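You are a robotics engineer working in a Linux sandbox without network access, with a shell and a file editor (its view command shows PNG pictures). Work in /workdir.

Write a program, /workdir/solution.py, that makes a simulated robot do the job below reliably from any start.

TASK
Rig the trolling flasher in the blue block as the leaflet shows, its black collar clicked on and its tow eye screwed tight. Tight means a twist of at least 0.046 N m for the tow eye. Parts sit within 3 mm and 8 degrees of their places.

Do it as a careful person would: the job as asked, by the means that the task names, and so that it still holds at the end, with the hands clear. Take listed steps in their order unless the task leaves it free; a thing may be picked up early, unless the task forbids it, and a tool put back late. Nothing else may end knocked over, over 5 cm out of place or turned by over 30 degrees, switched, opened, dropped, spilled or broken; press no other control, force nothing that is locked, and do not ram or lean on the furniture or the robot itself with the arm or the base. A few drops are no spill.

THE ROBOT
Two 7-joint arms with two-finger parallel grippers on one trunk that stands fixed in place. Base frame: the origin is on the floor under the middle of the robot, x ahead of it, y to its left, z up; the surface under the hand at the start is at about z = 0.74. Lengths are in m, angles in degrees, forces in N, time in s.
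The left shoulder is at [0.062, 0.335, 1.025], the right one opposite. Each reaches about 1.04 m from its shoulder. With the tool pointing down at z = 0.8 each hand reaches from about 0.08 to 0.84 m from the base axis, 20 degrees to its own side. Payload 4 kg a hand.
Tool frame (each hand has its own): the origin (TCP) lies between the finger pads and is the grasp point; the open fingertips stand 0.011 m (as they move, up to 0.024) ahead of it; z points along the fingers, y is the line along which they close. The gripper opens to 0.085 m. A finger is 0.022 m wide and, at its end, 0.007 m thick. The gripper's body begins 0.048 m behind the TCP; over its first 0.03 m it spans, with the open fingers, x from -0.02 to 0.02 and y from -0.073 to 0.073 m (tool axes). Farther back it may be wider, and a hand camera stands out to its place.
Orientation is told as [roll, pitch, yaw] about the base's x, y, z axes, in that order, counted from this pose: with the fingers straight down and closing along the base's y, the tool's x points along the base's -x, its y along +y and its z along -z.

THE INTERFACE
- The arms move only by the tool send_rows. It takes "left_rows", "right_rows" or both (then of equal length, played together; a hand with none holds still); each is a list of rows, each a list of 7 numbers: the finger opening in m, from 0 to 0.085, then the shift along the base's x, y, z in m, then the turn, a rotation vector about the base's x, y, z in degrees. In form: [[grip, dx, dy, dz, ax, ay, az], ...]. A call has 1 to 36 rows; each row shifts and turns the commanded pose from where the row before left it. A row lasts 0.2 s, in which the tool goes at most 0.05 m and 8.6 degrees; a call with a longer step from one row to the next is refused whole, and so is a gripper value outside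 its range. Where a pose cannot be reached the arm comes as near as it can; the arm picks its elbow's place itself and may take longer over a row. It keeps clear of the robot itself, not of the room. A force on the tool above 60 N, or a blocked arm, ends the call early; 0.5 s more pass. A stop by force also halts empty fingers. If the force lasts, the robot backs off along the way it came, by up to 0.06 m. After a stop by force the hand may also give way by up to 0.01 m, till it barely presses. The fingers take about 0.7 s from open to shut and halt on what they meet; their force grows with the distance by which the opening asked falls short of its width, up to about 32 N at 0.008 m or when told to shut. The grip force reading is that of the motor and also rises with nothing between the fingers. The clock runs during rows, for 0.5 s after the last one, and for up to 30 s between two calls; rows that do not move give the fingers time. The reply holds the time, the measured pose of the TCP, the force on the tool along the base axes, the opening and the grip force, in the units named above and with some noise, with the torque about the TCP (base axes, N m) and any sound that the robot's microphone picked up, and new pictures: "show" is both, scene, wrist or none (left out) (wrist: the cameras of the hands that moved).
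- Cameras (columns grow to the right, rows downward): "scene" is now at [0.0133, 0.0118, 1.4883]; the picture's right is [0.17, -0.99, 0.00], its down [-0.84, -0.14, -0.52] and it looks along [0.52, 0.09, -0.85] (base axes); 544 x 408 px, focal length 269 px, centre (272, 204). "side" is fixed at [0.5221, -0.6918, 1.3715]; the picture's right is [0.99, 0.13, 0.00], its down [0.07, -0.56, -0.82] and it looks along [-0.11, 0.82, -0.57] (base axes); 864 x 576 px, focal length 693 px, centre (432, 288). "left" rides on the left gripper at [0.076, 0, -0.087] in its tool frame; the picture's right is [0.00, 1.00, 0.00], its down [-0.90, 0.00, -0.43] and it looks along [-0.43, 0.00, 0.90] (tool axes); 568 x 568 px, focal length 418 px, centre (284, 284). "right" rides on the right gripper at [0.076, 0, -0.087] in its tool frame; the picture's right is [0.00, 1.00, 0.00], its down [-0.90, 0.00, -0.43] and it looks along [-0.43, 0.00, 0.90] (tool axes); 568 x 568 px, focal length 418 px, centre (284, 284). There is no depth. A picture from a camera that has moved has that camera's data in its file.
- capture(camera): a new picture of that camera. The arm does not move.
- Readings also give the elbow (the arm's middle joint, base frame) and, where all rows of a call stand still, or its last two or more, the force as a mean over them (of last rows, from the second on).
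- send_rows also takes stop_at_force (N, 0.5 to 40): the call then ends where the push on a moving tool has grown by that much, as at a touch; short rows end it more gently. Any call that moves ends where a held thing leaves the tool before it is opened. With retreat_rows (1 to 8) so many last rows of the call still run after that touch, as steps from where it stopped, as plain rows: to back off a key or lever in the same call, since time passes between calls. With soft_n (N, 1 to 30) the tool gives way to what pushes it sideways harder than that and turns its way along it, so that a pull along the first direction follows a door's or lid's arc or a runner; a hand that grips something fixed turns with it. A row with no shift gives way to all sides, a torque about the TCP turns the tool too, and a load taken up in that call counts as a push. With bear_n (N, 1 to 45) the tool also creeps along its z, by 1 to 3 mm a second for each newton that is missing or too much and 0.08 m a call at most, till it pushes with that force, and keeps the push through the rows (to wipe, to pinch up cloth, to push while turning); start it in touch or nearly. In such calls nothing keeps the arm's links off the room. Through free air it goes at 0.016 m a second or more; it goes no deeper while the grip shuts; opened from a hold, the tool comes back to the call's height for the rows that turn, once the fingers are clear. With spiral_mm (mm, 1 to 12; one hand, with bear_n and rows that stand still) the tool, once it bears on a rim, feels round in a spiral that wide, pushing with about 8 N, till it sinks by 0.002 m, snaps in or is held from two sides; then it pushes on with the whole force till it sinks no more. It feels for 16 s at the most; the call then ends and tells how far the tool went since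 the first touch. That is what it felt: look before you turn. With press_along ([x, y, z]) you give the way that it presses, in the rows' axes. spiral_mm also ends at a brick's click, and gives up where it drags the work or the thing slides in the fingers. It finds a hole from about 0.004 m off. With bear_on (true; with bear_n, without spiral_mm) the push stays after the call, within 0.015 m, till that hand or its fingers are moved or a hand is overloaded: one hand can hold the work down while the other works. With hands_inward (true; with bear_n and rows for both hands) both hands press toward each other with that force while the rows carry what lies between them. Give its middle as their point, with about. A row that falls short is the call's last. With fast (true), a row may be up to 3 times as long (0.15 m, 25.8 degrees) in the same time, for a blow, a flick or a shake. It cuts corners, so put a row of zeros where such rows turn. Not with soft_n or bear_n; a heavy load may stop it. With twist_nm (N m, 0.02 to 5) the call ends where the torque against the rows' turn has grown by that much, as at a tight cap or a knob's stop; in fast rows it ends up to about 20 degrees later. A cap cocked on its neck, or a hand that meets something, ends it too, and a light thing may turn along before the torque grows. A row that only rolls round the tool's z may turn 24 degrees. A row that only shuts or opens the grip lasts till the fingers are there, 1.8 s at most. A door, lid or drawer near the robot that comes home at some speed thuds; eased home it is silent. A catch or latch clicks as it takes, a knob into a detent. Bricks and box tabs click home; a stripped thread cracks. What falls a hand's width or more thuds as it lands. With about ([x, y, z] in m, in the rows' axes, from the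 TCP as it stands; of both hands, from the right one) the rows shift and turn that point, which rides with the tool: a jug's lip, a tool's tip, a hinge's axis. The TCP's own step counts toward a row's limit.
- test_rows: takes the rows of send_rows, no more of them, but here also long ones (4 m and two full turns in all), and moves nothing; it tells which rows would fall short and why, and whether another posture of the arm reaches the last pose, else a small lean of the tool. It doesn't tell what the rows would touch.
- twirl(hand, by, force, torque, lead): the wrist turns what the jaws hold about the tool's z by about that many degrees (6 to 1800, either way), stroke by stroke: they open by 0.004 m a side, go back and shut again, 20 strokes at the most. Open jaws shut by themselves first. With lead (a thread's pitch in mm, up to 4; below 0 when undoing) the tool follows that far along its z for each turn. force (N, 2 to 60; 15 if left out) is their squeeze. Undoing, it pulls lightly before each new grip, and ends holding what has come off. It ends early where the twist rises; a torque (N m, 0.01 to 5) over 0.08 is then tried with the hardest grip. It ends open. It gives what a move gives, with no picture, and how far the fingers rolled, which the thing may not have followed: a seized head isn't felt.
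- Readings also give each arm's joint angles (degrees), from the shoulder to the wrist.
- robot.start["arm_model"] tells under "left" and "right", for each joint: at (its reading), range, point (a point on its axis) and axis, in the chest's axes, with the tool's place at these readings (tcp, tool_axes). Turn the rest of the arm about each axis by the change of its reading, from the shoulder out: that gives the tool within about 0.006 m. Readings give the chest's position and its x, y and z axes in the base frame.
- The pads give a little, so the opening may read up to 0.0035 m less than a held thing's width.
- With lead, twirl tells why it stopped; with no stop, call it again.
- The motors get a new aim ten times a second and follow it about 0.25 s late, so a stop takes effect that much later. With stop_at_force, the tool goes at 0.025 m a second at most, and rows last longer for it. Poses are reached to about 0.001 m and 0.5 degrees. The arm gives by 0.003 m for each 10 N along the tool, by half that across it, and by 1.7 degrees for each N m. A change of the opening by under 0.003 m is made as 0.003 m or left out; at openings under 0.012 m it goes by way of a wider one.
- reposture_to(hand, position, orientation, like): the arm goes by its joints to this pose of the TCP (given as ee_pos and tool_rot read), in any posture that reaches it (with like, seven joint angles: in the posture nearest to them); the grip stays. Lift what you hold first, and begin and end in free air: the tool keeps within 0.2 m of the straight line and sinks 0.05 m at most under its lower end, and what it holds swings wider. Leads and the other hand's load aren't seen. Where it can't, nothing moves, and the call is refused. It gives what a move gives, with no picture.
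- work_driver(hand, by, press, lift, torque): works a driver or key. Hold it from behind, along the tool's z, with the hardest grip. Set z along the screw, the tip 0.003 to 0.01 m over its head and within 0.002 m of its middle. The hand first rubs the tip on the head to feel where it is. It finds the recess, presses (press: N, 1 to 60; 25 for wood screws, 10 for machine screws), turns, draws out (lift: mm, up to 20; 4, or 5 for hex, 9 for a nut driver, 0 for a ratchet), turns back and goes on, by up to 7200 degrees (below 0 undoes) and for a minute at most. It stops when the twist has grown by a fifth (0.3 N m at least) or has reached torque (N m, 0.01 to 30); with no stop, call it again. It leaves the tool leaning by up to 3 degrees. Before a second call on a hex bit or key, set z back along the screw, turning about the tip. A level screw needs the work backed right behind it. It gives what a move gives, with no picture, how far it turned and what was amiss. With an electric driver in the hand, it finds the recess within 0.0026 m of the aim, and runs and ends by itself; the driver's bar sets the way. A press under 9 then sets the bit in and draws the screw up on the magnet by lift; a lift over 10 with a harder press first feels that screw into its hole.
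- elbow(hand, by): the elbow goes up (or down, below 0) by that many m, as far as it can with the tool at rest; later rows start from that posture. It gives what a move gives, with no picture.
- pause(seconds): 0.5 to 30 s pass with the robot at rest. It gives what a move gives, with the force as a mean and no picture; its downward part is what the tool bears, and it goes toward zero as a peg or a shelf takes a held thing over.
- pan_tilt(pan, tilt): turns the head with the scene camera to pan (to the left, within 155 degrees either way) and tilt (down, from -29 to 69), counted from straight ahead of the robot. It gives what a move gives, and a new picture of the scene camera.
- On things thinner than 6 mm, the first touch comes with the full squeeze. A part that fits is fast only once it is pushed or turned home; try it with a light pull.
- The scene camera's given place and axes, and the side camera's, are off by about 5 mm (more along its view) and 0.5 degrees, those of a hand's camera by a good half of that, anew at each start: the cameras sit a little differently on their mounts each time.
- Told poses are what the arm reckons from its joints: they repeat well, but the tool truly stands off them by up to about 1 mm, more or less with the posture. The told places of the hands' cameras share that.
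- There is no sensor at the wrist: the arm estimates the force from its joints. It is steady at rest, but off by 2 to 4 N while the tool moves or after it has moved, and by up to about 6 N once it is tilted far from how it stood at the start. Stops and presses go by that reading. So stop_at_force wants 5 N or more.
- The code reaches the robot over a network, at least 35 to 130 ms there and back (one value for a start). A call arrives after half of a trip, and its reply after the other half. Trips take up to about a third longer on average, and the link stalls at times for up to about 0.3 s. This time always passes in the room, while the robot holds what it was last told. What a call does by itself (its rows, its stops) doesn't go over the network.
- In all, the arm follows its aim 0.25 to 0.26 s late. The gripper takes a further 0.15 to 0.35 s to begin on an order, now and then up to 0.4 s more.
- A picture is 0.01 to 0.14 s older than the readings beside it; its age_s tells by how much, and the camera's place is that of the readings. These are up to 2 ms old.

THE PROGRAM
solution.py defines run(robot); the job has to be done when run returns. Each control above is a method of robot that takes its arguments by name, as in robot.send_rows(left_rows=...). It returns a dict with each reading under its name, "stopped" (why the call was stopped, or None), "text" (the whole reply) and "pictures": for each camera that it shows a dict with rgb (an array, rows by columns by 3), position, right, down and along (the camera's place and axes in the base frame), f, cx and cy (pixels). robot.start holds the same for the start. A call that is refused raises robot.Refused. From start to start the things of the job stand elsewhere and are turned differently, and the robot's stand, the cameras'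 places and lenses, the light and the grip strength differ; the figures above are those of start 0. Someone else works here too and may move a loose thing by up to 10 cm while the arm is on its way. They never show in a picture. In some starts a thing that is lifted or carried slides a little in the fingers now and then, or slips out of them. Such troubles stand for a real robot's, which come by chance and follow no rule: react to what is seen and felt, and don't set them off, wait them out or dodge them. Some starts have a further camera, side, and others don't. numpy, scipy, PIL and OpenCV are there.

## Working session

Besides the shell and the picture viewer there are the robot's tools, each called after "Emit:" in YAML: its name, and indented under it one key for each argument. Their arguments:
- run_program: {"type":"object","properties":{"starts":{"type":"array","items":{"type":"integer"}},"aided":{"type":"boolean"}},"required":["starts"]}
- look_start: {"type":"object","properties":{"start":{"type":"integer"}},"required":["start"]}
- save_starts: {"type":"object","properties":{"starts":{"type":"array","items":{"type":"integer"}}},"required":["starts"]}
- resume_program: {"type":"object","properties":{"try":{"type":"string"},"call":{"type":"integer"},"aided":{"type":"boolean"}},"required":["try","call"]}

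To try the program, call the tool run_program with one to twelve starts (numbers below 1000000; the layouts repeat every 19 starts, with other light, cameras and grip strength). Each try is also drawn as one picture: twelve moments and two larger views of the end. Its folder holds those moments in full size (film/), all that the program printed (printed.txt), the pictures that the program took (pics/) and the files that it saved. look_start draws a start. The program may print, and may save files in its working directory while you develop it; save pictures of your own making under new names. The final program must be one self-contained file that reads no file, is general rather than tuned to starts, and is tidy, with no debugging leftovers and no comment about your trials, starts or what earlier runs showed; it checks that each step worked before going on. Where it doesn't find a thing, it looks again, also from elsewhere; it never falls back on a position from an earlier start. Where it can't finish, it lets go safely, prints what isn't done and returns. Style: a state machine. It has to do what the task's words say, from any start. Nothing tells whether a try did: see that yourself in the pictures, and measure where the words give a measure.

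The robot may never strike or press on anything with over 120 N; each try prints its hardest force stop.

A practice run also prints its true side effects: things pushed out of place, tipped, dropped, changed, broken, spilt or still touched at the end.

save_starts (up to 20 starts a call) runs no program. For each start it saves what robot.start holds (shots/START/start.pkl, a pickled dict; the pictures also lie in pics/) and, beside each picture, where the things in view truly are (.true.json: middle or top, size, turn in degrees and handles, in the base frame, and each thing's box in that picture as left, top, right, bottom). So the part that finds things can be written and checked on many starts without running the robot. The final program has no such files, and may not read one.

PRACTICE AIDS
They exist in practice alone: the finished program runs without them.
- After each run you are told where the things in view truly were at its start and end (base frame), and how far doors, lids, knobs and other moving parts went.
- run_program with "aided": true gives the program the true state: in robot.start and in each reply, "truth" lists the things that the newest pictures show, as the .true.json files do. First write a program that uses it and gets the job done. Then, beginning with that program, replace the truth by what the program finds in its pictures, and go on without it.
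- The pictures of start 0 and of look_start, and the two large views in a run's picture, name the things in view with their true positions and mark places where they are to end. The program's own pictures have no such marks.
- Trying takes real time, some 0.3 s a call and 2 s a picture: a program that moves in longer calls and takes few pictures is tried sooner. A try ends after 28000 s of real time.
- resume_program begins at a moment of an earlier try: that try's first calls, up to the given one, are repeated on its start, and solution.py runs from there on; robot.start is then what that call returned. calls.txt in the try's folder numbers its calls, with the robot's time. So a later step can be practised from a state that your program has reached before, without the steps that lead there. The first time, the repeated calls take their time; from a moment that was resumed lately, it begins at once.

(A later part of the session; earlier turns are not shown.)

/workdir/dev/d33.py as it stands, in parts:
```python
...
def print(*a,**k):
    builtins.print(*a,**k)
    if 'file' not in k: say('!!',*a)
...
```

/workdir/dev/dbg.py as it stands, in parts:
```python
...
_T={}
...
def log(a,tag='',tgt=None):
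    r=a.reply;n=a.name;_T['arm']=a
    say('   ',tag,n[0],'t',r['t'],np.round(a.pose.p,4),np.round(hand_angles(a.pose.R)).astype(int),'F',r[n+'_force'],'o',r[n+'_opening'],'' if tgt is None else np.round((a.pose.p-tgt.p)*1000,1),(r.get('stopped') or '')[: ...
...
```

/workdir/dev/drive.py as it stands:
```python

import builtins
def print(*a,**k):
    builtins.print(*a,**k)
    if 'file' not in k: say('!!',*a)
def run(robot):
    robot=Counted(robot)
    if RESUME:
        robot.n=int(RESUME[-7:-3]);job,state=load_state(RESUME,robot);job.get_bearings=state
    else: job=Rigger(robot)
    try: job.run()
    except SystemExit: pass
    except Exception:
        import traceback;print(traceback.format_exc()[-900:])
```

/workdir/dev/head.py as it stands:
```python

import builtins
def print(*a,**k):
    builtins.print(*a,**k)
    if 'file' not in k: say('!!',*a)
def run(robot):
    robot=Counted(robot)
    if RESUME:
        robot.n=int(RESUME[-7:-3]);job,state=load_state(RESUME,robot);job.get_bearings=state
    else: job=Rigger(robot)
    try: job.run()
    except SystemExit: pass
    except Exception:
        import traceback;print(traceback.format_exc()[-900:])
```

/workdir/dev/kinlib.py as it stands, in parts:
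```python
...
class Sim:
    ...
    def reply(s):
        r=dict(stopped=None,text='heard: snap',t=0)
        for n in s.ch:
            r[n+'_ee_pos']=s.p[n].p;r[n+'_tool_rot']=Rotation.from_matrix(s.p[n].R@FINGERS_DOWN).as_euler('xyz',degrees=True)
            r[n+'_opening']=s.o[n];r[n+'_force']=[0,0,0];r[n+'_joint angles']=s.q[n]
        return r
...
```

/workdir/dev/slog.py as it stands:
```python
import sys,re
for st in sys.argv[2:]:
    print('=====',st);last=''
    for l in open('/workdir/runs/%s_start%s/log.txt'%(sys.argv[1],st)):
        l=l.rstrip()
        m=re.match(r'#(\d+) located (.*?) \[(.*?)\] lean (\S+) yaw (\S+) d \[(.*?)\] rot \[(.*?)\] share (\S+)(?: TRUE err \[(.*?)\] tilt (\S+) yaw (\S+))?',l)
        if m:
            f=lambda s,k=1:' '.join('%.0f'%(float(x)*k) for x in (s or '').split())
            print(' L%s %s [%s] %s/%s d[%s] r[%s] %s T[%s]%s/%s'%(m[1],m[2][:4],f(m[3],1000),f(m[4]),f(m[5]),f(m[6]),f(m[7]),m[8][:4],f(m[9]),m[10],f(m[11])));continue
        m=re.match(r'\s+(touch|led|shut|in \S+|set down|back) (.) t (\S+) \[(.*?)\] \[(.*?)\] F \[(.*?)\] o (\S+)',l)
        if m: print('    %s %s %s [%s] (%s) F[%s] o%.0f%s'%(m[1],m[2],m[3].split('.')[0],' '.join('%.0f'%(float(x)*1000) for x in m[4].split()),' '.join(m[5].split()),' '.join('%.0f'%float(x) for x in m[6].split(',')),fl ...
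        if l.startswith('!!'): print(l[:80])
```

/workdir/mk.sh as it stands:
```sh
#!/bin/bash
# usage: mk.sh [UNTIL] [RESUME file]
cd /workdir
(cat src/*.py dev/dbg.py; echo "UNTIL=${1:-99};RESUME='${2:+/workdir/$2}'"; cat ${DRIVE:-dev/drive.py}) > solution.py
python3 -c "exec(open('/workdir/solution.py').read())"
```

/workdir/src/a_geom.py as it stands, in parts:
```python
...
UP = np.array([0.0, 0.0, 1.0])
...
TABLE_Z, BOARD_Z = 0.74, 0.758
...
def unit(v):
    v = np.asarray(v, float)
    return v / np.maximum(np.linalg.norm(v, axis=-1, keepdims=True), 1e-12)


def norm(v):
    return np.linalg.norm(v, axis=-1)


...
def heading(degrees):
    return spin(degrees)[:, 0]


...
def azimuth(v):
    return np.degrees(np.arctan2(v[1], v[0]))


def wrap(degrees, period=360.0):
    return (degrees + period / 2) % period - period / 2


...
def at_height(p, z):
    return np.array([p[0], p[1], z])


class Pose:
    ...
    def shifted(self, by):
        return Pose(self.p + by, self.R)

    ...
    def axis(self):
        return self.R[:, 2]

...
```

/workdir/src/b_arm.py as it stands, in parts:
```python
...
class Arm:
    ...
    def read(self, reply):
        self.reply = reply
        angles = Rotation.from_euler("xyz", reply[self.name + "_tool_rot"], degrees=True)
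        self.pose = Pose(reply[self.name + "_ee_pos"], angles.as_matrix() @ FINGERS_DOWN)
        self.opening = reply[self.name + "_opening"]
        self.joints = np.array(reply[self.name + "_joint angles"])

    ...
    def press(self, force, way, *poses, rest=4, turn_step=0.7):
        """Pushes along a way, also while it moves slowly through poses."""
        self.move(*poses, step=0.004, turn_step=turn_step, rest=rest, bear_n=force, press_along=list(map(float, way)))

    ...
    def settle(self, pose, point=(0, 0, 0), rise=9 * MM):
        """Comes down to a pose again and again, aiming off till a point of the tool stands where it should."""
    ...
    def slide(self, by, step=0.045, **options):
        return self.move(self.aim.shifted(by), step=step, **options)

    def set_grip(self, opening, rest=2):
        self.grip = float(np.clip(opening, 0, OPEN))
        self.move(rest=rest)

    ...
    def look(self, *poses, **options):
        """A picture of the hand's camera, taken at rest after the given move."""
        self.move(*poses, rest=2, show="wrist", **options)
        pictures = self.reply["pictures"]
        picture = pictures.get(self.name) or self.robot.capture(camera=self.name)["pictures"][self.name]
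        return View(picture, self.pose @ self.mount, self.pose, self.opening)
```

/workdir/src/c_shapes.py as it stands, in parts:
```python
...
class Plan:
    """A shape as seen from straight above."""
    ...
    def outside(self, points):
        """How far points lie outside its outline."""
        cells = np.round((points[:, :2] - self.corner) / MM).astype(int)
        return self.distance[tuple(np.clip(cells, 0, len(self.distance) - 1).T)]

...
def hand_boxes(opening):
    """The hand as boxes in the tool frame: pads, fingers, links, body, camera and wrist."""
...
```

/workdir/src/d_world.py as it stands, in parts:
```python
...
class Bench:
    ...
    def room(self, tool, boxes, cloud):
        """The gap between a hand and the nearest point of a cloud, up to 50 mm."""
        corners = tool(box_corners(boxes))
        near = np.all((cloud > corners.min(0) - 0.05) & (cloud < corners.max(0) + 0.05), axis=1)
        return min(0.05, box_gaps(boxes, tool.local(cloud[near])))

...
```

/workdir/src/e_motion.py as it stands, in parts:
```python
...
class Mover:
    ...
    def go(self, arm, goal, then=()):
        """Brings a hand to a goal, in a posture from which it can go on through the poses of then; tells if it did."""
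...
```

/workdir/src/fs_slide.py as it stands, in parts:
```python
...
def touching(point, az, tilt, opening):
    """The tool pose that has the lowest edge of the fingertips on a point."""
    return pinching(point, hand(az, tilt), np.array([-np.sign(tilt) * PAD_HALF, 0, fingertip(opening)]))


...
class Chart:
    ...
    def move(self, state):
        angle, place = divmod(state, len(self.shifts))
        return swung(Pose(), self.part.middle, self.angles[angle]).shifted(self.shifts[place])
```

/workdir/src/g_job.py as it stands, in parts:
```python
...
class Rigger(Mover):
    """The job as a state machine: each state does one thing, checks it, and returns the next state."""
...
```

```bash
cd /workdir; for s in 209 210 211; do echo == $s; grep -E "^!!|STOP|pressed|shut" runs/033_start$s/log.txt | sed -E 's/ +/ /g; s/stopped in row.*tool;.*/STOPPED/' | cut -c1-130; done
```

```text
== 209
 shut r t 83.7 [ 0.5593 -0.2612 0.8519] [ 2 -8] F [-1.3, 0.5, 2.0] o 0.0012 [-0.4 -0.3 0.5] 
!! BEFORE lift delta 1.5 F 4 tilt 0 ([0.469, -0.121, 0.759], -39.0, 90)
 pressed r t 134.9 [ 0.4728 -0.1175 0.7808] [43 0] F [-2.1, -1.3, 3.6] o 0.038 [0.1 0.6 0.2] 
 shut r t 137.1 [ 0.4735 -0.1176 0.7817] [43 0] F [-1.0, -0.7, 3.5] o 0.03 [0.8 0.5 1.1] 
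!! grip force 0.3
 shut r t 141.2 [ 0.4731 -0.1181 0.8109] [43 0] F [-0.1, -0.2, -0.2] o 0.03 [ 0.4 -0. 30.3] 
!! grip force 0.0
!! LIFTED ([0.469, -0.121, 0.759], -41.0, 90)
!! BEFORE lift delta 3 F 4 tilt 0 ([0.469, -0.121, 0.759], -41.0, 90)
 pressed r t 165.8 [ 0.469 -0.1214 0.7811] [49 0] F [-1.1, -1.6, 4.0] o 0.0364 [ 0.3 -0. 0.3] 
 shut r t 167.9 [ 0.4686 -0.1209 0.7825] [49 0] F [-1.2, -1.3, 4.0] o 0.028 [-0.1 0.5 1.7] 
!! grip force 0.0
 shut r t 172.0 [ 0.4686 -0.1208 0.8134] [49 0] F [-1.1, -0.6, 1.2] o 0.028 [-0.1 0.6 32.6] 
!! grip force 0.1
!! LIFTED ([0.469, -0.12, 0.759], -41.0, 90)
!! BEFORE lift delta 0.5 F 4 tilt 0 ([0.469, -0.12, 0.759], -41.0, 90)
 pressed r t 193.5 [ 0.4679 -0.1218 0.7808] [49 0] F [-0.4, -0.5, 4.3] o 0.0388 [ 0.2 -0.5 0.3] 
 shut r t 195.8 [ 0.4674 -0.1218 0.7816] [49 0] F [-0.5, -0.1, 4.7] o 0.0308 [-0.3 -0.5 1.1] 
!! grip force 0.1
 shut r t 199.9 [ 0.4679 -0.1219 0.813 ] [49 0] F [2.0, -0.9, 0.9] o 0.0308 [ 0.2 -0.6 32.5] 
!! grip force 0.0
!! LIFTED ([0.469, -0.121, 0.759], -41.0, 90)
!! BEFORE cage delta -2 F 3 tilt 0 ([0.469, -0.121, 0.759], -41.0, 90)
 pressed r t 221.1 [ 0.4681 -0.1208 0.7805] [49 0] F [-0.1, -0.5, 5.0] o 0.0412 [0.4 0.8 0.3] 
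 shut r t 223.2 [ 0.468 -0.1209 0.7815] [49 0] F [-0.1, -0.5, 1.9] o 0.0332 [0.3 0.7 1.3] 
!! grip force 0.1
!! commanded -50.0 [0. 0.025 0. ]
!! AFTER ([0.467, -0.097, 0.759], -79.0, 90)
!! BEFORE lift delta 1.5 F 10 tilt 0 ([0.467, -0.097, 0.759], -79.0, 90)
 pressed r t 255.3 [ 0.4699 -0.0964 0.7809] [6 0] F [-3.6, -2.4, 11.5] o 0.0376 [0.1 0.5 0.3] 
 shut r t 257.4 [ 0.4707 -0.0952 0.7817] [7 0] F [-2.3, 0.0, 9.5] o 0.0304 [0.9 1.7 1.1] 
!! grip force 2.2
 shut r t 261.5 [ 0.4693 -0.0967 0.8069] [6 0] F [-1.8, -1.4, -1.7] o 0.0296 [-0.5 0.2 26.3] 
!! grip force 0.1
!! LIFTED ([0.466, -0.097, 0.759], -79.0, 90)
!! BEFORE lift delta 2 F 4 tilt 20 ([0.466, -0.097, 0.759], -79.0, 90)
 pressed r t 290.0 [ 0.4676 -0.0962 0.7835] [10 20] F [-1.6, -0.9, 4.1] o 0.0376 [-0.4 1.1 0.4] 
 shut r t 292.2 [ 0.4682 -0.0963 0.7842] [10 20] F [-0.9, -0.5, 2.8] o 0.0296 [0.2 1. 1.1] 
!! grip force 0.6
 shut r t 296.3 [ 0.4681 -0.0969 0.8136] [10 20] F [-0.5, -1.6, -1.1] o 0.0292 [ 0.1 0.4 30.5] 
!! grip force 0.1
!! LIFTED ([0.469, -0.096, 0.759], -79.0, 90)
!! BEFORE cage delta 0.5 F 5 tilt 0 ([0.469, -0.096, 0.759], -79.0, 90)
 pressed r t 319.4 [ 0.4687 -0.0969 0.7809] [11 0] F [-1.0, -0.7, 5.3] o 0.0392 [0.3 0.3 0.4] 
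 shut r t 321.5 [ 0.4689 -0.0971 0.7818] [11 0] F [0.9, 0.1, 4.8] o 0.0308 [0.5 0.1 1.3] 
!! grip force 0.1
!! commanded -50.0 [0.016 0.019 0. ]
!! AFTER ([0.484, -0.077, 0.759], -116.0, 90)
!! BEFORE lift delta 5 F 8 tilt 0 ([0.484, -0.077, 0.759], -116.0, 90)
 pressed r t 354.0 [ 0.4842 -0.0765 0.7813] [-27 0] F [-1.7, -1.1, 8.9] o 0.034 [0.9 0.6 0.3] 
 [STOP 149] stopped in row 2 (right hand): the force on the tool passed its limit at 60 N (the readings are from after the stop); 
 shut r t 355.4 [ 0.4847 -0.076 0.7839] [-27 0] F [-1.3, -0.3, -0.6] o 0.0164 [1.4 1.1 2.9] stopped in row 2 (right hand): the for
!! grip force 0.0
 shut r t 359.6 [ 0.4849 -0.0764 0.8152] [-27 0] F [-1.6, -1.5, -1.1] o 0.0256 [ 1.6 0.7 34.2] stops so far: 1, the hardest at 60 
!! grip force 0.0
!! LIFTED ([0.485, -0.076, 0.759], -116.0, 90)
!! BEFORE cage delta -4 F 8 tilt 0 ([0.485, -0.076, 0.759], -116.0, 90)
 pressed r t 382.7 [ 0.4842 -0.0763 0.7806] [-26 0] F [0.0, -2.1, 8.9] o 0.0432 [0.3 0.6 0.7] stops so far: 1, the hardest at 60 N
 shut r t 384.7 [ 0.4843 -0.0763 0.7815] [-26 0] F [0.2, -2.0, 7.9] o 0.0352 [0.4 0.6 1.6] stops so far: 1, the hardest at 60 N
!! grip force 0.9
!! commanded 50.0 [-0.01 0.023 0. ]
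!! AFTER ([0.474, -0.058, 0.759], -78.0, 90)
!! BEFORE lift delta 1 F 2 tilt 0 ([0.474, -0.058, 0.759], -78.0, 90)
 pressed r t 419.8 [ 0.473 -0.0586 0.781 ] [12 0] F [-0.2, -0.2, 3.3] o 0.0384 [-0. 0.1 0.4] stops so far: 1, the hardest at 60 N
 shut r t 422.0 [ 0.473 -0.0587 0.7818] [12 0] F [-0.6, 0.3, 1.0] o 0.0304 [-0. 0. 1.2] stops so far: 1, the hardest at 60 N
!! grip force 0.5
 shut r t 426.1 [ 0.4733 -0.0587 0.8127] [12 0] F [0.1, -1.3, 1.3] o 0.0304 [ 0.3 0. 32.1] stops so far: 1, the hardest at 60 N
!! grip force 0.1
!! LIFTED ([0.474, -0.058, 0.759], -78.0, 90)
== 210
 shut r t 80.5 [ 0.5608 -0.3104 0.8517] [ 0 -8] F [1.9, 0.9, 4.3] o 0.0012 [0.3 0.2 0.3] 
!! BEFORE lift delta 1.5 F 4 tilt 0 ([0.386, 0.146, 0.759], -6.0, 90)
 pressed r t 144.4 [0.3854 0.1467 0.7808] [84 0] F [-1.5, 0.0, 1.8] o 0.0371 [0.6 0. 0.2] 
 shut r t 146.5 [0.3848 0.147 0.7817] [84 0] F [0.8, 2.0, 4.6] o 0.0296 [-0. 0.3 1.1] 
!! grip force 0.3
 shut r t 150.7 [0.3848 0.1467 0.8131] [84 0] F [-0.7, -1.2, 0.4] o 0.0293 [-0. 0. 32.5] 
!! grip force 0.1
!! LIFTED ([0.385, 0.146, 0.759], -6.0, 90)
!! BEFORE lift delta 3 F 4 tilt 0 ([0.385, 0.146, 0.759], -6.0, 90)
 pressed r t 172.3 [0.3845 0.1458 0.7807] [84 0] F [1.7, -0.4, 4.2] o 0.0365 [-0.1 -0.1 -0.1] 
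 shut r t 174.3 [0.3843 0.1461 0.7822] [84 0] F [-0.3, -1.3, 3.7] o 0.0284 [-0.3 0.2 1.4] 
!! grip force 0.0
 shut r t 178.4 [0.3848 0.1455 0.8119] [84 0] F [-1.2, 1.1, -0.4] o 0.0284 [ 0.2 -0.4 31.1] 
!! grip force 0.1
!! LIFTED ([0.385, 0.146, 0.759], -6.0, 90)
!! BEFORE lift delta 0.5 F 4 tilt 0 ([0.385, 0.146, 0.759], -6.0, 90)
 pressed r t 205.6 [0.3843 0.1458 0.7806] [85 0] F [0.0, 0.1, 4.7] o 0.0389 [ 0.1 -0.1 0.1] 
 shut r t 208.4 [0.3846 0.1459 0.7814] [85 0] F [1.9, 3.5, 3.6] o 0.0319 [0.4 0. 0.9] 
!! grip force 1.1
 shut r t 212.5 [0.3842 0.1456 0.8121] [85 0] F [-2.1, 1.3, 0.5] o 0.0316 [-0. -0.3 31.6] 
!! grip force 0.1
!! LIFTED ([0.385, 0.146, 0.759], -6.0, 90)
!! BEFORE cage delta -2 F 3 tilt 0 ([0.385, 0.146, 0.759], -6.0, 90)
 pressed r t 236.3 [0.3842 0.1461 0.7805] [84 0] F [-0.6, 0.2, 4.2] o 0.0409 [-0.4 0.1 0.3] 
 shut r t 238.4 [0.3846 0.146 0.7813] [84 0] F [-0.4, 0.7, 3.1] o 0.0328 [ 0. -0. 1.1] 
!! grip force 0.4
!! commanded -50.0 [ 0.014 -0.021 -0. ]
!! AFTER ([0.398, 0.124, 0.759], -45.0, 90)
!! BEFORE lift delta 1.5 F 10 tilt 0 ([0.398, 0.124, 0.759], -45.0, 90)
 pressed r t 269.3 [0.3968 0.1247 0.7806] [45 0] F [-1.6, -3.4, 10.5] o 0.038 [-0.4 0.6 -0. ] 
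 shut r t 271.3 [0.3976 0.1255 0.7818] [45 0] F [-4.3, -0.3, 10.4] o 0.0284 [0.4 1.4 1.2] 
!! grip force 1.5
 shut r t 275.4 [0.3972 0.1243 0.809 ] [45 0] F [0.2, 0.8, -0.1] o 0.0281 [-0. 0.2 28.4] 
!! grip force 0.1
!! LIFTED ([0.397, 0.124, 0.759], -44.0, 90)
!! BEFORE lift delta 2 F 4 tilt 20 ([0.397, 0.124, 0.759], -44.0, 90)
 pressed r t 302.1 [0.3984 0.1255 0.7829] [46 20] F [-0.1, 0.9, 3.3] o 0.038 [ 0.6 0.2 -0.2] 
 shut r t 304.2 [0.3986 0.126 0.7837] [46 20] F [1.9, 1.1, 4.3] o 0.0296 [0.8 0.7 0.6] 
!! grip force 1.6
 shut r t 308.4 [0.3979 0.1254 0.8135] [46 20] F [-1.2, 0.0, -0.8] o 0.0287 [ 0.1 0.1 30.4] 
!! grip force 0.0
!! LIFTED ([0.396, 0.122, 0.759], -45.0, 90)
!! BEFORE cage delta 0.5 F 5 tilt 0 ([0.396, 0.122, 0.759], -45.0, 90)
 pressed r t 335.4 [0.3955 0.122 0.7806] [45 0] F [-0.3, -1.6, 5.3] o 0.0383 [0.4 0.3 0.1] 
 shut r t 337.6 [0.3959 0.1219 0.7811] [45 0] F [-1.0, 1.2, 4.8] o 0.0304 [0.8 0.2 0.6] 
!! grip force 0.4
!! commanded -50.0 [-0.002 -0.025 -0. ]
!! AFTER ([0.391, 0.107, 0.759], -81.0, 90)
!! BEFORE lift delta 5 F 8 tilt 0 ([0.391, 0.107, 0.759], -81.0, 90)
 pressed r t 371.1 [0.3895 0.1076 0.781 ] [9 0] F [-1.8, -0.5, 8.8] o 0.0345 [-0.2 0.3 -0. ] 
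 shut r t 373.3 [0.3902 0.1082 0.7826] [9 0] F [-2.8, -2.3, 8.7] o 0.0267 [0.5 0.9 1.6] 
!! grip force 0.5
 shut r t 377.4 [0.3902 0.1065 0.8091] [9 0] F [-1.9, 0.4, -0.8] o 0.0264 [ 0.5 -0.8 28.1] 
!! grip force 0.0
!! LIFTED ([0.39, 0.107, 0.759], -81.0, 90)
!! BEFORE cage delta -4 F 8 tilt 0 ([0.39, 0.107, 0.759], -81.0, 90)
 pressed r t 403.1 [0.3892 0.1083 0.7797] [9 0] F [-3.6, -0.6, 8.0] o 0.0435 [-0.2 1.4 -0.2] 
 shut r t 405.2 [0.3895 0.1091 0.7808] [9 0] F [-2.2, -1.1, 7.2] o 0.0357 [0.1 2.2 0.9] 
!! grip force 0.5
!! commanded 50.0 [ 0.021 -0.013 -0. ]
!! AFTER ([0.406, 0.095, 0.759], -45.0, 90)
!! BEFORE lift delta 1 F 2 tilt 0 ([0.406, 0.095, 0.759], -45.0, 90)
 pressed r t 442.5 [0.4058 0.0944 0.7806] [46 0] F [0.6, -0.2, 2.9] o 0.0377 [0.9 0.3 0. ] 
 shut r t 444.4 [0.4057 0.0946 0.7813] [46 0] F [0.2, 0.9, 2.0] o 0.0296 [0.8 0.5 0.7] 
!! grip force 0.3
 shut r t 448.6 [0.4052 0.0942 0.8124] [46 0] F [0.2, 0.2, -0.9] o 0.0296 [ 0.3 0.1 31.8] 
!! grip force 0.1
!! LIFTED ([0.406, 0.094, 0.759], -45.0, 90)
== 211
 shut r t 85.1 [ 0.5608 -0.3607 0.8517] [ 2 -8] F [-0.2, 1.3, 1.3] o 0.0011 [-0.5 0.1 0.3] 
!! BEFORE lift delta 1.5 F 4 tilt 0 ([0.383, 0.182, 0.759], -6.0, 90)
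 pressed r t 149.2 [0.3837 0.1834 0.7812] [85 0] F [0.2, -0.5, 3.9] o 0.0375 [0.7 0.3 0.6] 
 shut r t 151.4 [0.3829 0.184 0.7819] [85 0] F [0.5, 0.6, 5.6] o 0.03 [-0.1 0.9 1.3] 
!! grip force 0.6
 shut r t 155.7 [0.3829 0.1832 0.8108] [85 0] F [-1.3, 0.1, -1.4] o 0.0297 [-0.1 0.1 30.2] 
!! grip force 0.0
!! LIFTED ([0.382, 0.181, 0.759], -5.0, 90)
!! BEFORE lift delta 3 F 4 tilt 0 ([0.382, 0.181, 0.759], -5.0, 90)
 pressed r t 181.7 [0.3833 0.1813 0.7813] [84 0] F [1.9, 0.1, 4.2] o 0.0356 [0.6 0.5 0.5] 
 shut r t 183.7 [0.3832 0.1821 0.783 ] [84 0] F [0.2, 0.6, 3.7] o 0.0281 [0.5 1.3 2.2] 
!! grip force 0.0
 shut r t 187.9 [0.3827 0.1812 0.8124] [84 0] F [-0.1, -0.4, -1.7] o 0.0281 [ 0. 0.4 31.6] 
!! grip force 0.1
!! LIFTED ([0.381, 0.179, 0.759], -5.0, 90)
!! BEFORE lift delta 0.5 F 4 tilt 0 ([0.381, 0.179, 0.759], -5.0, 90)
 pressed r t 214.2 [0.382 0.1789 0.7812] [84 0] F [-0.2, -0.9, 4.4] o 0.0383 [ 0.5 -0.1 0.7] 
 shut r t 216.8 [0.3817 0.1806 0.7829] [84 0] F [-0.7, 0.3, 5.9] o 0.0273 [0.2 1.6 2.4] 
!! grip force 0.8
 shut r t 221.1 [0.3814 0.1789 0.8102] [84 0] F [-0.6, 1.5, -1.2] o 0.0308 [-0.1 -0.1 29.7] 
!! grip force 0.1
!! LIFTED ([0.381, 0.18, 0.759], -5.0, 90)
!! BEFORE cage delta -2 F 3 tilt 0 ([0.381, 0.18, 0.759], -5.0, 90)
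 pressed r t 248.6 [0.3823 0.1806 0.7809] [85 0] F [-0.3, -0.4, 2.8] o 0.0413 [0.7 0.5 0.7] 
 shut r t 250.7 [0.3823 0.181 0.7818] [84 0] F [1.1, -0.3, 4.0] o 0.0313 [0.7 0.9 1.6] 
!! grip force 0.9
!! commanded -50.0 [ 0.014 -0.021 -0. ]
!! AFTER ([0.392, 0.158, 0.759], -37.0, 90)
!! BEFORE lift delta 1.5 F 10 tilt 0 ([0.392, 0.158, 0.759], -37.0, 90)
 pressed r t 288.5 [0.3911 0.1581 0.7808] [53 0] F [-2.3, -2.9, 11.1] o 0.0383 [-0.4 0.3 0.2] 
 shut r t 290.7 [0.3916 0.1592 0.7818] [53 0] F [-1.4, -1.6, 10.1] o 0.0305 [0.1 1.4 1.2] 
!! grip force 0.8
 shut r t 295.0 [0.3912 0.1575 0.8065] [53 0] F [-0.8, 1.2, -0.3] o 0.03 [-0.3 -0.3 25.9] 
!! grip force 0.1
!! LIFTED ([0.392, 0.158, 0.759], -37.0, 90)
!! BEFORE lift delta 2 F 4 tilt 20 ([0.392, 0.158, 0.759], -37.0, 90)
 pressed r t 320.4 [0.3927 0.1603 0.7837] [53 20] F [-0.4, 0.7, 3.7] o 0.0375 [-0.3 0.4 0.6] 
 shut r t 322.4 [0.3929 0.1609 0.7841] [53 20] F [0.0, 1.3, 3.8] o 0.03 [-0.1 1. 1. ] 
!! grip force 1.4
 shut r t 326.6 [0.3927 0.1597 0.8128] [53 20] F [1.5, 0.9, -1.0] o 0.0297 [-0.3 -0.2 29.7] 
!! grip force 0.1
!! LIFTED ([0.393, 0.159, 0.759], -37.0, 90)
!! BEFORE cage delta 0.5 F 5 tilt 0 ([0.393, 0.159, 0.759], -37.0, 90)
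 pressed r t 351.5 [0.3928 0.1588 0.7808] [53 0] F [-0.7, -0.1, 4.7] o 0.0392 [ 0.2 -0.3 0.3] 
 shut r t 353.6 [0.3932 0.1597 0.7818] [53 0] F [0.4, 0.7, 4.8] o 0.0305 [0.6 0.6 1.3] 
!! grip force 0.1
 [STOP 141] stopped in row 12 (right hand): the force on the tool passed its limit at 60 N (the readings are from after the stop);
!! commanded -50.0 [ 0.001 -0.025 -0. ]
!! AFTER ([0.391, 0.138, 0.759], -58.0, 90)
!! BEFORE lift delta 5 F 8 tilt 0 ([0.391, 0.138, 0.759], -58.0, 90)
 pressed r t 389.3 [0.3906 0.1391 0.7816] [32 0] F [-1.8, -0.6, 8.5] o 0.0343 [-0.1 0.9 0.6] stops so far: 1, the hardest at 60 N
 shut r t 391.5 [0.3914 0.1397 0.783 ] [32 0] F [-1.7, 0.5, 8.6] o 0.0248 [0.7 1.5 2. ] stops so far: 1, the hardest at 60 N
!! grip force 0.8
 shut r t 395.7 [0.3909 0.1385 0.8091] [33 0] F [-0.5, 1.0, -2.2] o 0.0248 [ 0.2 0.3 28.1] stops so far: 1, the hardest at 60 N
!! grip force 0.0
!! LIFTED ([0.39, 0.138, 0.759], -58.0, 90)
!! BEFORE cage delta -4 F 8 tilt 0 ([0.39, 0.138, 0.759], -58.0, 90)
 pressed r t 420.3 [0.3895 0.1386 0.7803] [32 0] F [-1.2, 0.2, 7.1] o 0.0435 [-0.3 0.6 0.4] stops so far: 1, the hardest at 60 N
 shut r t 422.5 [0.3899 0.1394 0.7817] [32 0] F [-1.4, -0.2, 7.1] o 0.0348 [0.1 1.4 1.8] stops so far: 1, the hardest at 60 N
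!! grip force 0.1
!! commanded -50.0 [-0.008 -0.024 -0. ]
!! AFTER ([0.384, 0.118, 0.759], -83.0, 90)
!! BEFORE lift delta 1 F 2 tilt 0 ([0.384, 0.118, 0.759], -83.0, 90)
 pressed r t 458.2 [0.3834 0.1183 0.781 ] [7 0] F [0.2, 1.2, 2.9] o 0.0389 [ 0.1 -0.5 0.4] stops so far: 1, the hardest at 60 N
 shut r t 460.4 [0.3836 0.118 0.7818] [7 0] F [-0.1, 0.5, 1.0] o 0.0297 [ 0.3 -0.8 1.2] stops so far: 1, the hardest at 60 N
!! grip force 0.4
 shut r t 464.6 [0.383 0.1189 0.8131] [7 0] F [-0.8, 0.0, -0.3] o 0.0297 [-0.3 0.1 32.5] stops so far: 1, the hardest at 60 N
!! grip force 0.0
!! LIFTED ([0.384, 0.118, 0.759], -83.0, 90)
```

```bash
cd /workdir; for s in 201 202 203 205 208; do echo $s; grep -E "^== ck .* slide_part 0 leaf" runs/032_start$s/log.txt | head -2; done; python3 dev/slog.py 032 208 | head -90; python3 dev/slog.py 032 204 | head -50
```

```text
201
== ck 53 slide_part 0 leaf t 142.0
== ck 73 slide_part 0 leaf t 233.0
202
== ck 56 slide_part 0 leaf t 163.2
== ck 77 slide_part 0 leaf t 250.3
203
== ck 55 slide_part 0 leaf t 180.7
== ck 69 slide_part 0 leaf t 225.2
205
== ck 57 slide_part 0 leaf t 149.8
== ck 74 slide_part 0 leaf t 197.3
208
== ck 76 slide_part 0 leaf t 220.5
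== ck 88 slide_part 0 leaf t 259.1
===== 208
 L021 leaf [510 -261 834] 0/1 d[1 -1 1] r[0 0 2] 0.71 T[-1 -1 0]1/0
    shut r 91 [511 -261 851] (1 -8) F[-0 -0 0] o1
!! DROP leaf [-0.036  0.112  0.   ] t 100.1
!! Step 1: dropped on purpose.
 L041 leaf [578 -150 772] 95/-178 d[1 -0 1] r[0 -0 -0] 0.64 T[0 -0 2]96/179
    shut r 185 [581 -150 788] (-1 -12) F[0 -0 -0] o1
    set down r 197 [351 -63 791] (-3 -6) F[0 -2 5] o1
 L042 leaf [352 -67 760] 90/-130 d[3 -4 -13] r[-85 33 -29] 0.86 T[0 0 1]90/-129
 L043 leaf [353 -67 761] 90/-129 d[1 0 1] r[-0 -0 1] 0.85 T[1 0 2]90/-129
!! FORCED DRAG
    touch r 241 [349 -63 783] (0 0) F[0 -2 1] o0
    led r 246 [321 -101 783] (0 0) F[3 3 9] o0
 L045 leaf [324 -107 760] 90/-128 d[1 -0 2] r[0 0 1] 0.83 T[0 0 2]90/-129
    touch r 287 [300 -88 780] (52 0) F[1 -1 1] o48
    led r 295 [302 -138 780] (22 1) F[2 1 10] o49
    led r 301 [310 -189 780] (52 0) F[0 0 5] o49
    led r 306 [360 -219 780] (82 0) F[-1 0 6] o49
    led r 313 [393 -269 779] (122 0) F[0 -0 8] o49
    led r 316 [390 -289 779] (142 0) F[-0 3 9] o49
 L047 leaf [405 -294 761] 90/-76 d[-4 -29 3] r[-0 -0 -38] 0.83 T[0 0 2]90/-76
 L048 leaf [406 -294 760] 90/-75 d[1 0 -1] r[0 0 1] 0.81 T[1 0 1]90/-76
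    touch r 364 [376 -296 782] (-75 -12) F[1 -0 3] o48
    led r 372 [373 -308 782] (-25 -12) F[1 1 7] o49
    led r 375 [370 -333 782] (-5 -12) F[-0 0 7] o49
 L050 leaf [380 -308 763] 72/-9 d[0 -2 -0] r[-1 1 -4] 0.80 T[-0 0 1]71/-9
    shut r 409 [375 -340 769] (81 -12) F[0 -2 0] o29
    in -0.7 r 429 [510 -277 805] (91 61) F[1 1 6] o30
 L052 leaf [509 -261 834] 1/2 d[-1 0 -0] r[-0 -1 1] 0.75 T[-1 -1 0]0/1
    shut r 452 [510 -261 852] (2 -7) F[1 0 1] o1
!! EXPERIMENT leaf RECOVERED t 455.3
    in -0.0 r 462 [509 -260 852] (2 -7) F[1 -0 7] o1
 L054 disc [490 349 779] 2/90 d[1 -0 1] r[-0 -1 0] 0.74 T[0 -1 -0]0/-90
    shut r 485 [490 342 793] (90 52) F[2 1 2] o61
!! Step 1: the disc star slipped from the fingers.
 L074 disc [474 409 758] 0/2 d[-0 0 0] r[-0 0 -0] 0.60 T[-0 -0 -1]0/-88
    touch l 584 [474 409 780] (-30 0) F[-3 -4 0] o48
    led l 589 [475 451 780] (-30 0) F[-1 -7 9] o49
 L076 disc [473 447 755] 19/1 d[-1 -5 1] r[0 -0 -1] 0.54 T[-0 -2 -2]19/-89
    touch l 641 [473 448 780] (40 0) F[-3 -5 0] o48
    led l 643 [473 451 780] (40 0) F[-3 -7 6] o49
 L078 disc [472 452 755] 19/2 d[-1 -0 2] r[0 -2 1] 0.55 T[0 -1 1]18/-88
    shut l 678 [472 451 771] (92 33) F[-3 -4 2] o60
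!! DROP disc star [-0.08  -0.114  0.   ] t 682.4
!! Step 1: dropped on purpose.
 L098 disc [388 350 766] 12/4 d[1 1 -1] r[3 4 -0] 0.62 T[0 0 -1]11/-87
    shut l 780 [389 355 782] (-87 41) F[-1 -4 2] o60
!! EXPERIMENT disc star RECOVERED t 783.2
    back l 817 [485 342 792] (60 53) F[-2 -4 5] o60
 L100 leaf [508 -261 834] 2/2 d[-1 -0 -0] r[0 -1 1] 0.75 T[-1 -1 0]0/1
    shut r 845 [509 -260 852] (2 -7) F[1 -0 1] o1
!! DROP leaf [-0.039  0.121  0.   ] t 852.6
!! Step 1: dropped on purpose.
 L120 leaf [572 -147 760] 90/97 d[2 2 0] r[0 -0 3] 0.85 T[-0 -1 -1]94/96
    touch r 959 [545 -152 800] (0 -25) F[1 -1 2] o5
    led r 962 [562 -152 790] (0 -25) F[0 -2 0] o5
 L122 leaf [578 -164 762] 90/96 d[-14 -16 4] r[0 0 -1] 0.78 T[-1 0 1]94/96
 L123 leaf [578 -164 760] 94/96 d[-0 -0 -2] r[-1 4 -0] 0.80 T[-1 0 1]94/96
    touch r 1008 [548 -167 787] (0 0) F[0 -2 0] o4
    led r 1011 [555 -166 786] (0 0) F[2 -1 -0] o2 STOP
 L125 leaf [578 -164 760] 94/96 d[-20 0 2] r[-0 4 -0] 0.80 T[-1 0 1]94/96
 L126 leaf [578 -164 760] 94/96 d[0 0 -0] r[0 0 0] 0.85 T[-1 0 1]94/96
    touch r 1052 [548 -166 787] (0 0) F[1 -1 1] o0
    led r 1055 [556 -166 786] (0 0) F[2 -1 1] o4 STOP
 L128 leaf [578 -164 759] 90/98 d[-20 -0 1] r[-0 -0 2] 0.66 T[-1 -1 -2]94/96
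 L129 leaf [578 -164 760] 94/96 d[0 -0 1] r[0 4 -2] 0.80 T[-1 0 1]94/96
    touch r 1098 [548 -167 787] (0 0) F[1 -1 2] o0
    led r 1101 [562 -166 786] (0 0) F[1 0 1] o4 STOP
 L131 leaf [578 -164 760] 94/96 d[-20 -0 2] r[-0 4 -0] 0.79 T[-0 0 1]94/96
 L132 leaf [578 -164 760] 94/96 d[0 0 0] r[-0 -0 -0] 0.85 T[-0 0 1]94/96
    touch r 1145 [549 -167 787] (0 0) F[3 -0 1] o0
    led r 1148 [556 -166 787] (0 0) F[1 -1 1] o1 STOP
 L134 leaf [578 -164 759] 95/96 d[-20 0 1] r[0 5 -0] 0.79 T[-0 0 0]94/96
 L135 leaf [578 -164 759] 95/96 d[0 -0 -0] r[0 0 -0] 0.84 T[-0 0 0]94/96
    touch r 1188 [549 -166 786] (0 0) F[-0 -1 1] o0
    led r 1191 [570 -166 785] (0 0) F[0 -0 5] o0
!! Step 1: the leaf does not come to lie as it should.
!! Not done: shaft, keel weight, green bead, star bush, disc star, collar, red b
===== 204
 L021 leaf [460 -410 834] 1/0 d[-0 -0 -1] r[0 -1 2] 0.69 T[-1 -0 0]1/0
    shut r 93 [460 -410 850] (0 -8) F[-1 -2 1] o1
!! DROP leaf [0.016 0.11  0.   ] t 101.1
!! Step 1: dropped on purpose.
 L041 leaf [544 -306 741] 90/158 d[-23 -56 1] r[167 -68 -0] 0.80 T[-0 0 0]90/158
!! Step 1: there is no way to take the leaf.
 L060 leaf [544 -306 741] 90/158 d[-0 0 -0] r[0 -0 -0] 0.83 T[-0 0 -0]90/158
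!! Step 1: there is no way to take the leaf.
 L079 leaf [544 -305 741] 90/158 d[-0 0 0] r[0 -0 -0] 0.82 T[-0 0 -0]90/158
!! Step 1: there is no way to take the leaf.
!! EXPERIMENT leaf GIVEN UP t 394.2
 L098 disc [440 199 779] 1/0 d[0 -1 1] r[-1 -1 -0] 0.73 T[0 -1 -0]0/-90
    shut r 411 [440 193 794] (90 51) F[-2 -4 1] o60
!! DROP disc star [-0.024 -0.074  0.   ] t 416.2
!! Step 1: dropped on purpose.
 L118 disc [415 124 760] 0/89 d[0 1 0] r[-0 0 89] 0.68 T[0 -0 1]0/-90
    touch l 539 [415 124 780] (0 0) F[2 1 0] o48
    led l 546 [455 143 780] (10 0) F[-2 -0 7] o48
    led l 550 [506 153 780] (-10 0) F[0 -2 8] o48
    led l 554 [516 194 780] (0 0) F[-1 -1 9] o48
 L120 disc [503 181 758] 0/83 d[-12 -12 1] r[-0 0 -6] 0.66 T[-0 -1 -1]0/-97
 L121 disc [503 182 759] 0/83 d[0 0 0] r[0 -0 -0] 0.64 T[0 -0 -0]0/-97
    touch l 603 [503 182 780] (-50 0) F[-1 1 3] o48
    led l 608 [548 180 780] (-50 0) F[-2 1 10] o49
 L123 disc [544 179 754] 18/83 d[-4 -2 1] r[0 -1 -0] 0.55 T[-2 -1 -2]18/-97
    touch l 672 [543 180 780] (-50 0) F[2 1 3] o48
    led l 675 [548 179 780] (-50 0) F[-1 1 7] o49
 L125 disc [548 178 752] 16/83 d[-0 -1 -1] r[0 -3 0] 0.53 T[-1 0 -3]17/-97
    touch l 736 [548 178 780] (-50 0) F[2 2 1] o48
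    led l 740 [549 206 780] (-50 0) F[-1 -2 9] o49
 L127 disc [548 206 752] 16/83 d[0 -2 -1] r[-0 -3 -1] 0.54 T[-1 -0 -3]16/-97
    touch l 796 [548 206 780] (-20 0) F[1 1 1] o48
    led l 801 [519 234 780] (-30 0) F[1 -2 8] o49
    led l 803 [508 246 780] (-30 0) F[2 -2 8] o49
 L129 disc [508 241 759] 0/74 d[-0 -4 1] r[-0 0 1] 0.63 T[-0 0 -1]0/-107
    touch l 839 [508 241 780] (-30 0) F[2 0 2] o48
    led l 846 [478 290 780] (-20 0) F[1 -2 7] o49
    led l 848 [478 304 780] (-20 0) F[1 -2 8] o49
 L131 disc [480 295 756] 0/82 d[3 -8 3] r[19 -0 -2] 0.52 T[0 -3 -0]18/-99
    touch l 899 [481 295 780] (30 0) F[-0 1 1] o48
    led l 902 [472 303 780] (40 0) F[2 -2 7] o49
 L133 disc [472 304 752] 15/91 d[1 1 -2] r[4 1 -1] 0.56 T[-0 -1 -3]17/-89
    shut l 933 [472 301 767] (91 37) F[2 -0 1] o61
!! EXPERIMENT disc star RECOVERED t 936.3
    back l 963 [440 207 791] (-90 52) F[2 -1 4] o61
!! Not done: shaft, keel weight, green bead, star bush, disc star, collar, red b
```

```bash
cd /workdir
python3 - <<'E'
head=open('/workdir/dev/head.py').read()
open('/workdir/dev/d34.py','w').write(head+'''
def true_of(self,tag):
    name={'leaf':'rotor leaf'}.get(self.part.kind.name,self.part.kind.name)
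    c=[t for t in _T['truth'] if t['name']==name]
    t=min(c,key=lambda t:norm(self.part.middle-t['centre'])) if c else None
    print(tag,t and (t['centre'],t['yaw'],t['tilt']))
    return t
def place_hand(self,spot,azs,op,tilts=(0,12,-12,25,-25,38,-38)):
    cloud=self.bench.cloud(self.part);cloud=cloud[cloud[:,2]>spot[2]+.002]
    for tilt in tilts:
        for az in sorted(azs,key=lambda a:abs(wrap(a))):
            pose=touching(spot,az,tilt,op)
            if min(self.bench.room(pose.shifted(UP*z),hand_boxes(op),cloud) for z in (0,.015,.03))>.002:
                self.arm.set_grip(op,rest=3)
                if self.go(self.arm,pose.shifted(UP*.03),[pose]): return pose
    raise SystemExit
def trial(self):
    part,arm=self.part,self.arm
    arm.look();t0=true_of(self,'START')
    low=-np.sign(part.pose.axis[2])*part.pose.axis
    for mode,*p in MODES:
        if mode=='drag':
            spot=part.middle+low*p[0];pose=place_hand(self,spot,azimuth(low)+np.array([90,-90,0,180]),0.0)
            arm.settle(pose.shifted(UP*.008));arm.slide(-UP*.014,step=.0012,stop_at_force=6);log(arm,'touch',pose)
            arm.press(p[1],-UP);d=.02*heading(azimuth(low)+p[2]);arm.press(p[1],-UP,arm.aim.shifted(d),rest=0);log(arm,'led',pose)
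            arm.slide(UP*.01,step=.002);arm.look(arm.aim.shifted(UP*.025),step=.01)
        if mode=='pinch':
            spot=at_height(part.middle-low*p[0],BOARD_Z);pose=place_hand(self,spot,azimuth(low)+np.array([0,180]),.04)
            arm.settle(pose.shifted(UP*.008));arm.slide(-UP*.014,step=.0012,stop_at_force=6);log(arm,'touch',pose)
            arm.slide(UP*.0015);arm.set_grip(p[1],rest=4);log(arm,'shut',pose);print('grip',arm.opening,arm.reply[arm.name+'_finger_force'])
            down=arm.aim;arm.slide(UP*.006,step=.002);arm.look(arm.aim.shifted(UP*.03),step=.008);print('grip',arm.opening)
            t=true_of(self,'LIFTED')
            if t['centre'][2]>.775:
                arm.look(arm.aim.shifted(UP*.06));true_of(self,'HIGH');arm.look(down.shifted(UP*.03));arm.move(down,step=.005)
            arm.set_grip(.04,rest=4);arm.look(arm.aim.shifted(UP*.03),step=.008)
        t=true_of(self,'AFTER %s %s'%(mode,p))
        if norm(np.array(t['centre'])-t0['centre'])>.006: break
    return None
Rigger.slide_part=trial
MODES=[('pinch',0,0.0),('pinch',0,0.027),('drag',.025,4,0),('drag',.03,10,0)]
''')
E
DRIVE=dev/d34.py ./mk.sh 99 runs/032_start205/ck_0057.st
```

```text
(no output)
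```

Emit:
resume_program:
  try: "032_start205"
  call: 57
  aided: true

```text
start 205: the program ran to its end; ended at 195 s after 28 calls; force stops 0; side effects: none; picture: runs/034_start205/film.png
truly, at the start (base frame, m): keel weight middle [0.416, 0.287, 0.766], turned -103.0 degrees; green rig bead middle [0.39, 0.156, 0.763], turned 115.0 degrees; star bush middle [0.49, 0.182, 0.767], turned 59.0 degrees; disc star middle [0.59, 0.2, 0.779], turned -90.0 degrees; red rig bead middle [0.499, 0.073, 0.763], turned 25.0 degrees; leaf carrier middle [0.591, 0.023, 0.775], turned -177.0 degrees; core tube middle [0.625, -0.215, 0.783], turned -90.0 degrees; rotor leaf middle [0.611, -0.275, 0.804], turned 0.0 degrees; rotor leaf middle [0.611, -0.32, 0.804], turned 0.0 degrees; rotor leaf middle [0.611, -0.365, 0.804], turned 0.0 degrees; rotor leaf middle [0.611, -0.41, 0.804], turned 0.0 degrees; leaf hood middle [0.405, -0.151, 0.767], turned 51.0 degrees; red rig bead middle [0.513, -0.311, 0.763], turned 116.0 degrees; nose cone middle [0.44, -0.31, 0.766], turned -90.0 degrees; green rig bead middle [0.663, -0.173, 0.763], turned -137.0 degrees; flasher shaft middle [0.5, -0.076, 0.772], turned 0.0 degrees
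truly, at the end (base frame, m): keel weight middle [0.416, 0.287, 0.766], turned -103.0 degrees; green rig bead middle [0.39, 0.156, 0.763], turned 115.0 degrees; star bush middle [0.49, 0.182, 0.767], turned 59.0 degrees; disc star middle [0.59, 0.2, 0.779], turned -90.0 degrees; red rig bead middle [0.499, 0.073, 0.763], turned 25.0 degrees; leaf carrier middle [0.591, 0.023, 0.775], turned -177.0 degrees; core tube middle [0.625, -0.215, 0.783], turned -90.0 degrees; rotor leaf middle [0.609, -0.275, 0.804], turned 0.0 degrees; rotor leaf middle [0.611, -0.32, 0.804], turned 0.0 degrees; rotor leaf middle [0.611, -0.365, 0.804], turned 0.0 degrees; rotor leaf middle [0.561, -0.266, 0.761], turned -86.0 degrees; leaf hood middle [0.405, -0.151, 0.767], turned 51.0 degrees; red rig bead middle [0.513, -0.311, 0.763], turned 116.0 degrees; nose cone middle [0.44, -0.31, 0.766], turned -90.0 degrees; green rig bead middle [0.663, -0.173, 0.763], turned -137.0 degrees; flasher shaft middle [0.5, -0.076, 0.772], turned 0.0 degrees
START ([0.561, -0.266, 0.761], -87.0, 87)
grip 0.0304 36.5
grip 0.0304
LIFTED ([0.562, -0.267, 0.797], -87.0, 87)
HIGH ([0.609, -0.274, 0.804], 0.0, 1)
AFTER pinch [0, 0.0] ([0.561, -0.266, 0.761], -87.0, 87)
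grip 0.0304 18.3
grip 0.0304
LIFTED ([0.561, -0.266, 0.797], -87.0, 87)
HIGH ([0.609, -0.275, 0.804], 0.0, 1)
AFTER pinch [0, 0.027] ([0.561, -0.266, 0.761], -86.0, 87)
```

```bash
cd /workdir; python3 - <<'E'
s=open('dev/d34.py').read()
s=s.replace("    low=-np.sign(part.pose.axis[2])*part.pose.axis\n","""    cl=self.bench.cloud(part);cl=cl[cl[:,2]<BOARD_Z+.008];o=Plan(part.shape,part.pose).outside(cl);print('overlap',o.min(),(o<0).sum())
    sup=cl[o<max(0,o.min()+.001)].mean(0);low=unit((part.middle-sup)*[1,1,0]);print('support',sup,low)
    far=part.cloud[((part.cloud-sup)@low).argmax()];print('far',far)
""")
s=s.replace("spot=part.middle+low*p[0];","spot=part.middle+(far-part.middle)*p[0];")
s=s[:s.index('MODES=[')]+"MODES=[('drag',.7,4,0),('drag',.9,4,0),('drag',.9,10,0),('drag',.9,6,90)]\n"
open('dev/d34.py','w').write(s)
E
DRIVE=dev/d34.py ./mk.sh 99 runs/032_start205/ck_0057.st; grep -n "class Plan" -A32 src/*.py
```

```text
src/c_shapes.py:176:class Plan:
src/c_shapes.py-177-    """A shape as seen from straight above."""
src/c_shapes.py-178-
src/c_shapes.py-179-    def __init__(self, shape, pose):
src/c_shapes.py-180-        size = int(shape.radius / MM) + 30
src/c_shapes.py-181-        self.corner, drawn = pose(shape.middle)[:2] - size * MM, np.zeros((2 * size, 2 * size), np.uint8)
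src/c_shapes.py-182-        for piece in shape.pieces:
src/c_shapes.py-183-            frame = pose @ piece.place
src/c_shapes.py-184-            piece.draw(drawn, lambda points: ((frame(points)[:, :2] - self.corner)[:, ::-1] / MM).astype(np.float32))
src/c_shapes.py-185-        outward, inward = (cv2.distanceTransform(side, cv2.DIST_L2, 5) for side in (1 - drawn, drawn))
src/c_shapes.py-186-        self.distance = (outward - inward) * MM
src/c_shapes.py-187-
src/c_shapes.py-188-    def outside(self, points):
src/c_shapes.py-189-        """How far points lie outside its outline."""
src/c_shapes.py-190-        cells = np.round((points[:, :2] - self.corner) / MM).astype(int)
src/c_shapes.py-191-        return self.distance[tuple(np.clip(cells, 0, len(self.distance) - 1).T)]
src/c_shapes.py-192-
src/c_shapes.py-193-    def around(self, gap):
src/c_shapes.py-194-        return self.corner + np.argwhere(abs(self.distance - gap) < 0.5 * MM) * MM
src/c_shapes.py-195-
src/c_shapes.py-196-
src/c_shapes.py-197-def star_half_width(out):
src/c_shapes.py-198-    return 90 - np.sqrt(60.1 ** 2 - out ** 2)
src/c_shapes.py-199-
src/c_shapes.py-200-
src/c_shapes.py-201-def leaf_half_width(out):
src/c_shapes.py-202-    return np.sqrt(59.4 ** 2 - out ** 2) - 43.9
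src/c_shapes.py-203-
src/c_shapes.py-204-
src/c_shapes.py-205-def star_rim():
src/c_shapes.py-206-    out = np.linspace(-39.3, 39.3, 15)
src/c_shapes.py-207-    return np.concatenate([np.c_[star_half_width(out), out] @ spin(angle)[:2, :2].T for angle in (0, 90, 180, 270)])
src/c_shapes.py-208-
```

Emit:
resume_program:
  try: "032_start205"
  call: 57
  aided: true

```text
start 205: the program ran to its end; ended at 198 s after 29 calls; force stops 0; side effects: none; picture: runs/035_start205/film.png
truly, at the start (base frame, m): keel weight middle [0.416, 0.287, 0.766], turned -103.0 degrees; green rig bead middle [0.39, 0.156, 0.763], turned 115.0 degrees; star bush middle [0.49, 0.182, 0.767], turned 59.0 degrees; disc star middle [0.59, 0.2, 0.779], turned -90.0 degrees; red rig bead middle [0.499, 0.073, 0.763], turned 25.0 degrees; leaf carrier middle [0.591, 0.023, 0.775], turned -177.0 degrees; core tube middle [0.625, -0.215, 0.783], turned -90.0 degrees; rotor leaf middle [0.611, -0.275, 0.804], turned 0.0 degrees; rotor leaf middle [0.611, -0.32, 0.804], turned 0.0 degrees; rotor leaf middle [0.611, -0.365, 0.804], turned 0.0 degrees; rotor leaf middle [0.611, -0.41, 0.804], turned 0.0 degrees; leaf hood middle [0.405, -0.151, 0.767], turned 51.0 degrees; red rig bead middle [0.513, -0.311, 0.763], turned 116.0 degrees; nose cone middle [0.44, -0.31, 0.766], turned -90.0 degrees; green rig bead middle [0.663, -0.173, 0.763], turned -137.0 degrees; flasher shaft middle [0.5, -0.076, 0.772], turned 0.0 degrees
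truly, at the end (base frame, m): keel weight middle [0.416, 0.287, 0.766], turned -103.0 degrees; green rig bead middle [0.39, 0.156, 0.763], turned 115.0 degrees; star bush middle [0.49, 0.182, 0.767], turned 59.0 degrees; disc star middle [0.59, 0.2, 0.779], turned -90.0 degrees; red rig bead middle [0.499, 0.073, 0.763], turned 25.0 degrees; leaf carrier middle [0.591, 0.023, 0.775], turned -177.0 degrees; core tube middle [0.625, -0.215, 0.783], turned -90.0 degrees; rotor leaf middle [0.609, -0.275, 0.804], turned 0.0 degrees; rotor leaf middle [0.611, -0.32, 0.804], turned 0.0 degrees; rotor leaf middle [0.611, -0.365, 0.804], turned 0.0 degrees; rotor leaf middle [0.56, -0.258, 0.759], turned -72.0 degrees; leaf hood middle [0.405, -0.151, 0.767], turned 51.0 degrees; red rig bead middle [0.513, -0.311, 0.763], turned 116.0 degrees; nose cone middle [0.44, -0.31, 0.766], turned -90.0 degrees; green rig bead middle [0.663, -0.173, 0.763], turned -137.0 degrees; flasher shaft middle [0.5, -0.076, 0.772], turned 0.0 degrees
START ([0.561, -0.266, 0.761], -87.0, 87)
overlap -0.0049969 8
support [ 0.595  -0.2657  0.7615] [-1.     -0.0062 -0.    ]
far [ 0.5224 -0.2695  0.76  ]
AFTER drag [0.7, 4, 0] ([0.561, -0.266, 0.761], -87.0, 87)
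AFTER drag [0.9, 4, 0] ([0.561, -0.266, 0.761], -87.0, 87)
AFTER drag [0.9, 10, 0] ([0.56, -0.258, 0.759], -72.0, 90)
```

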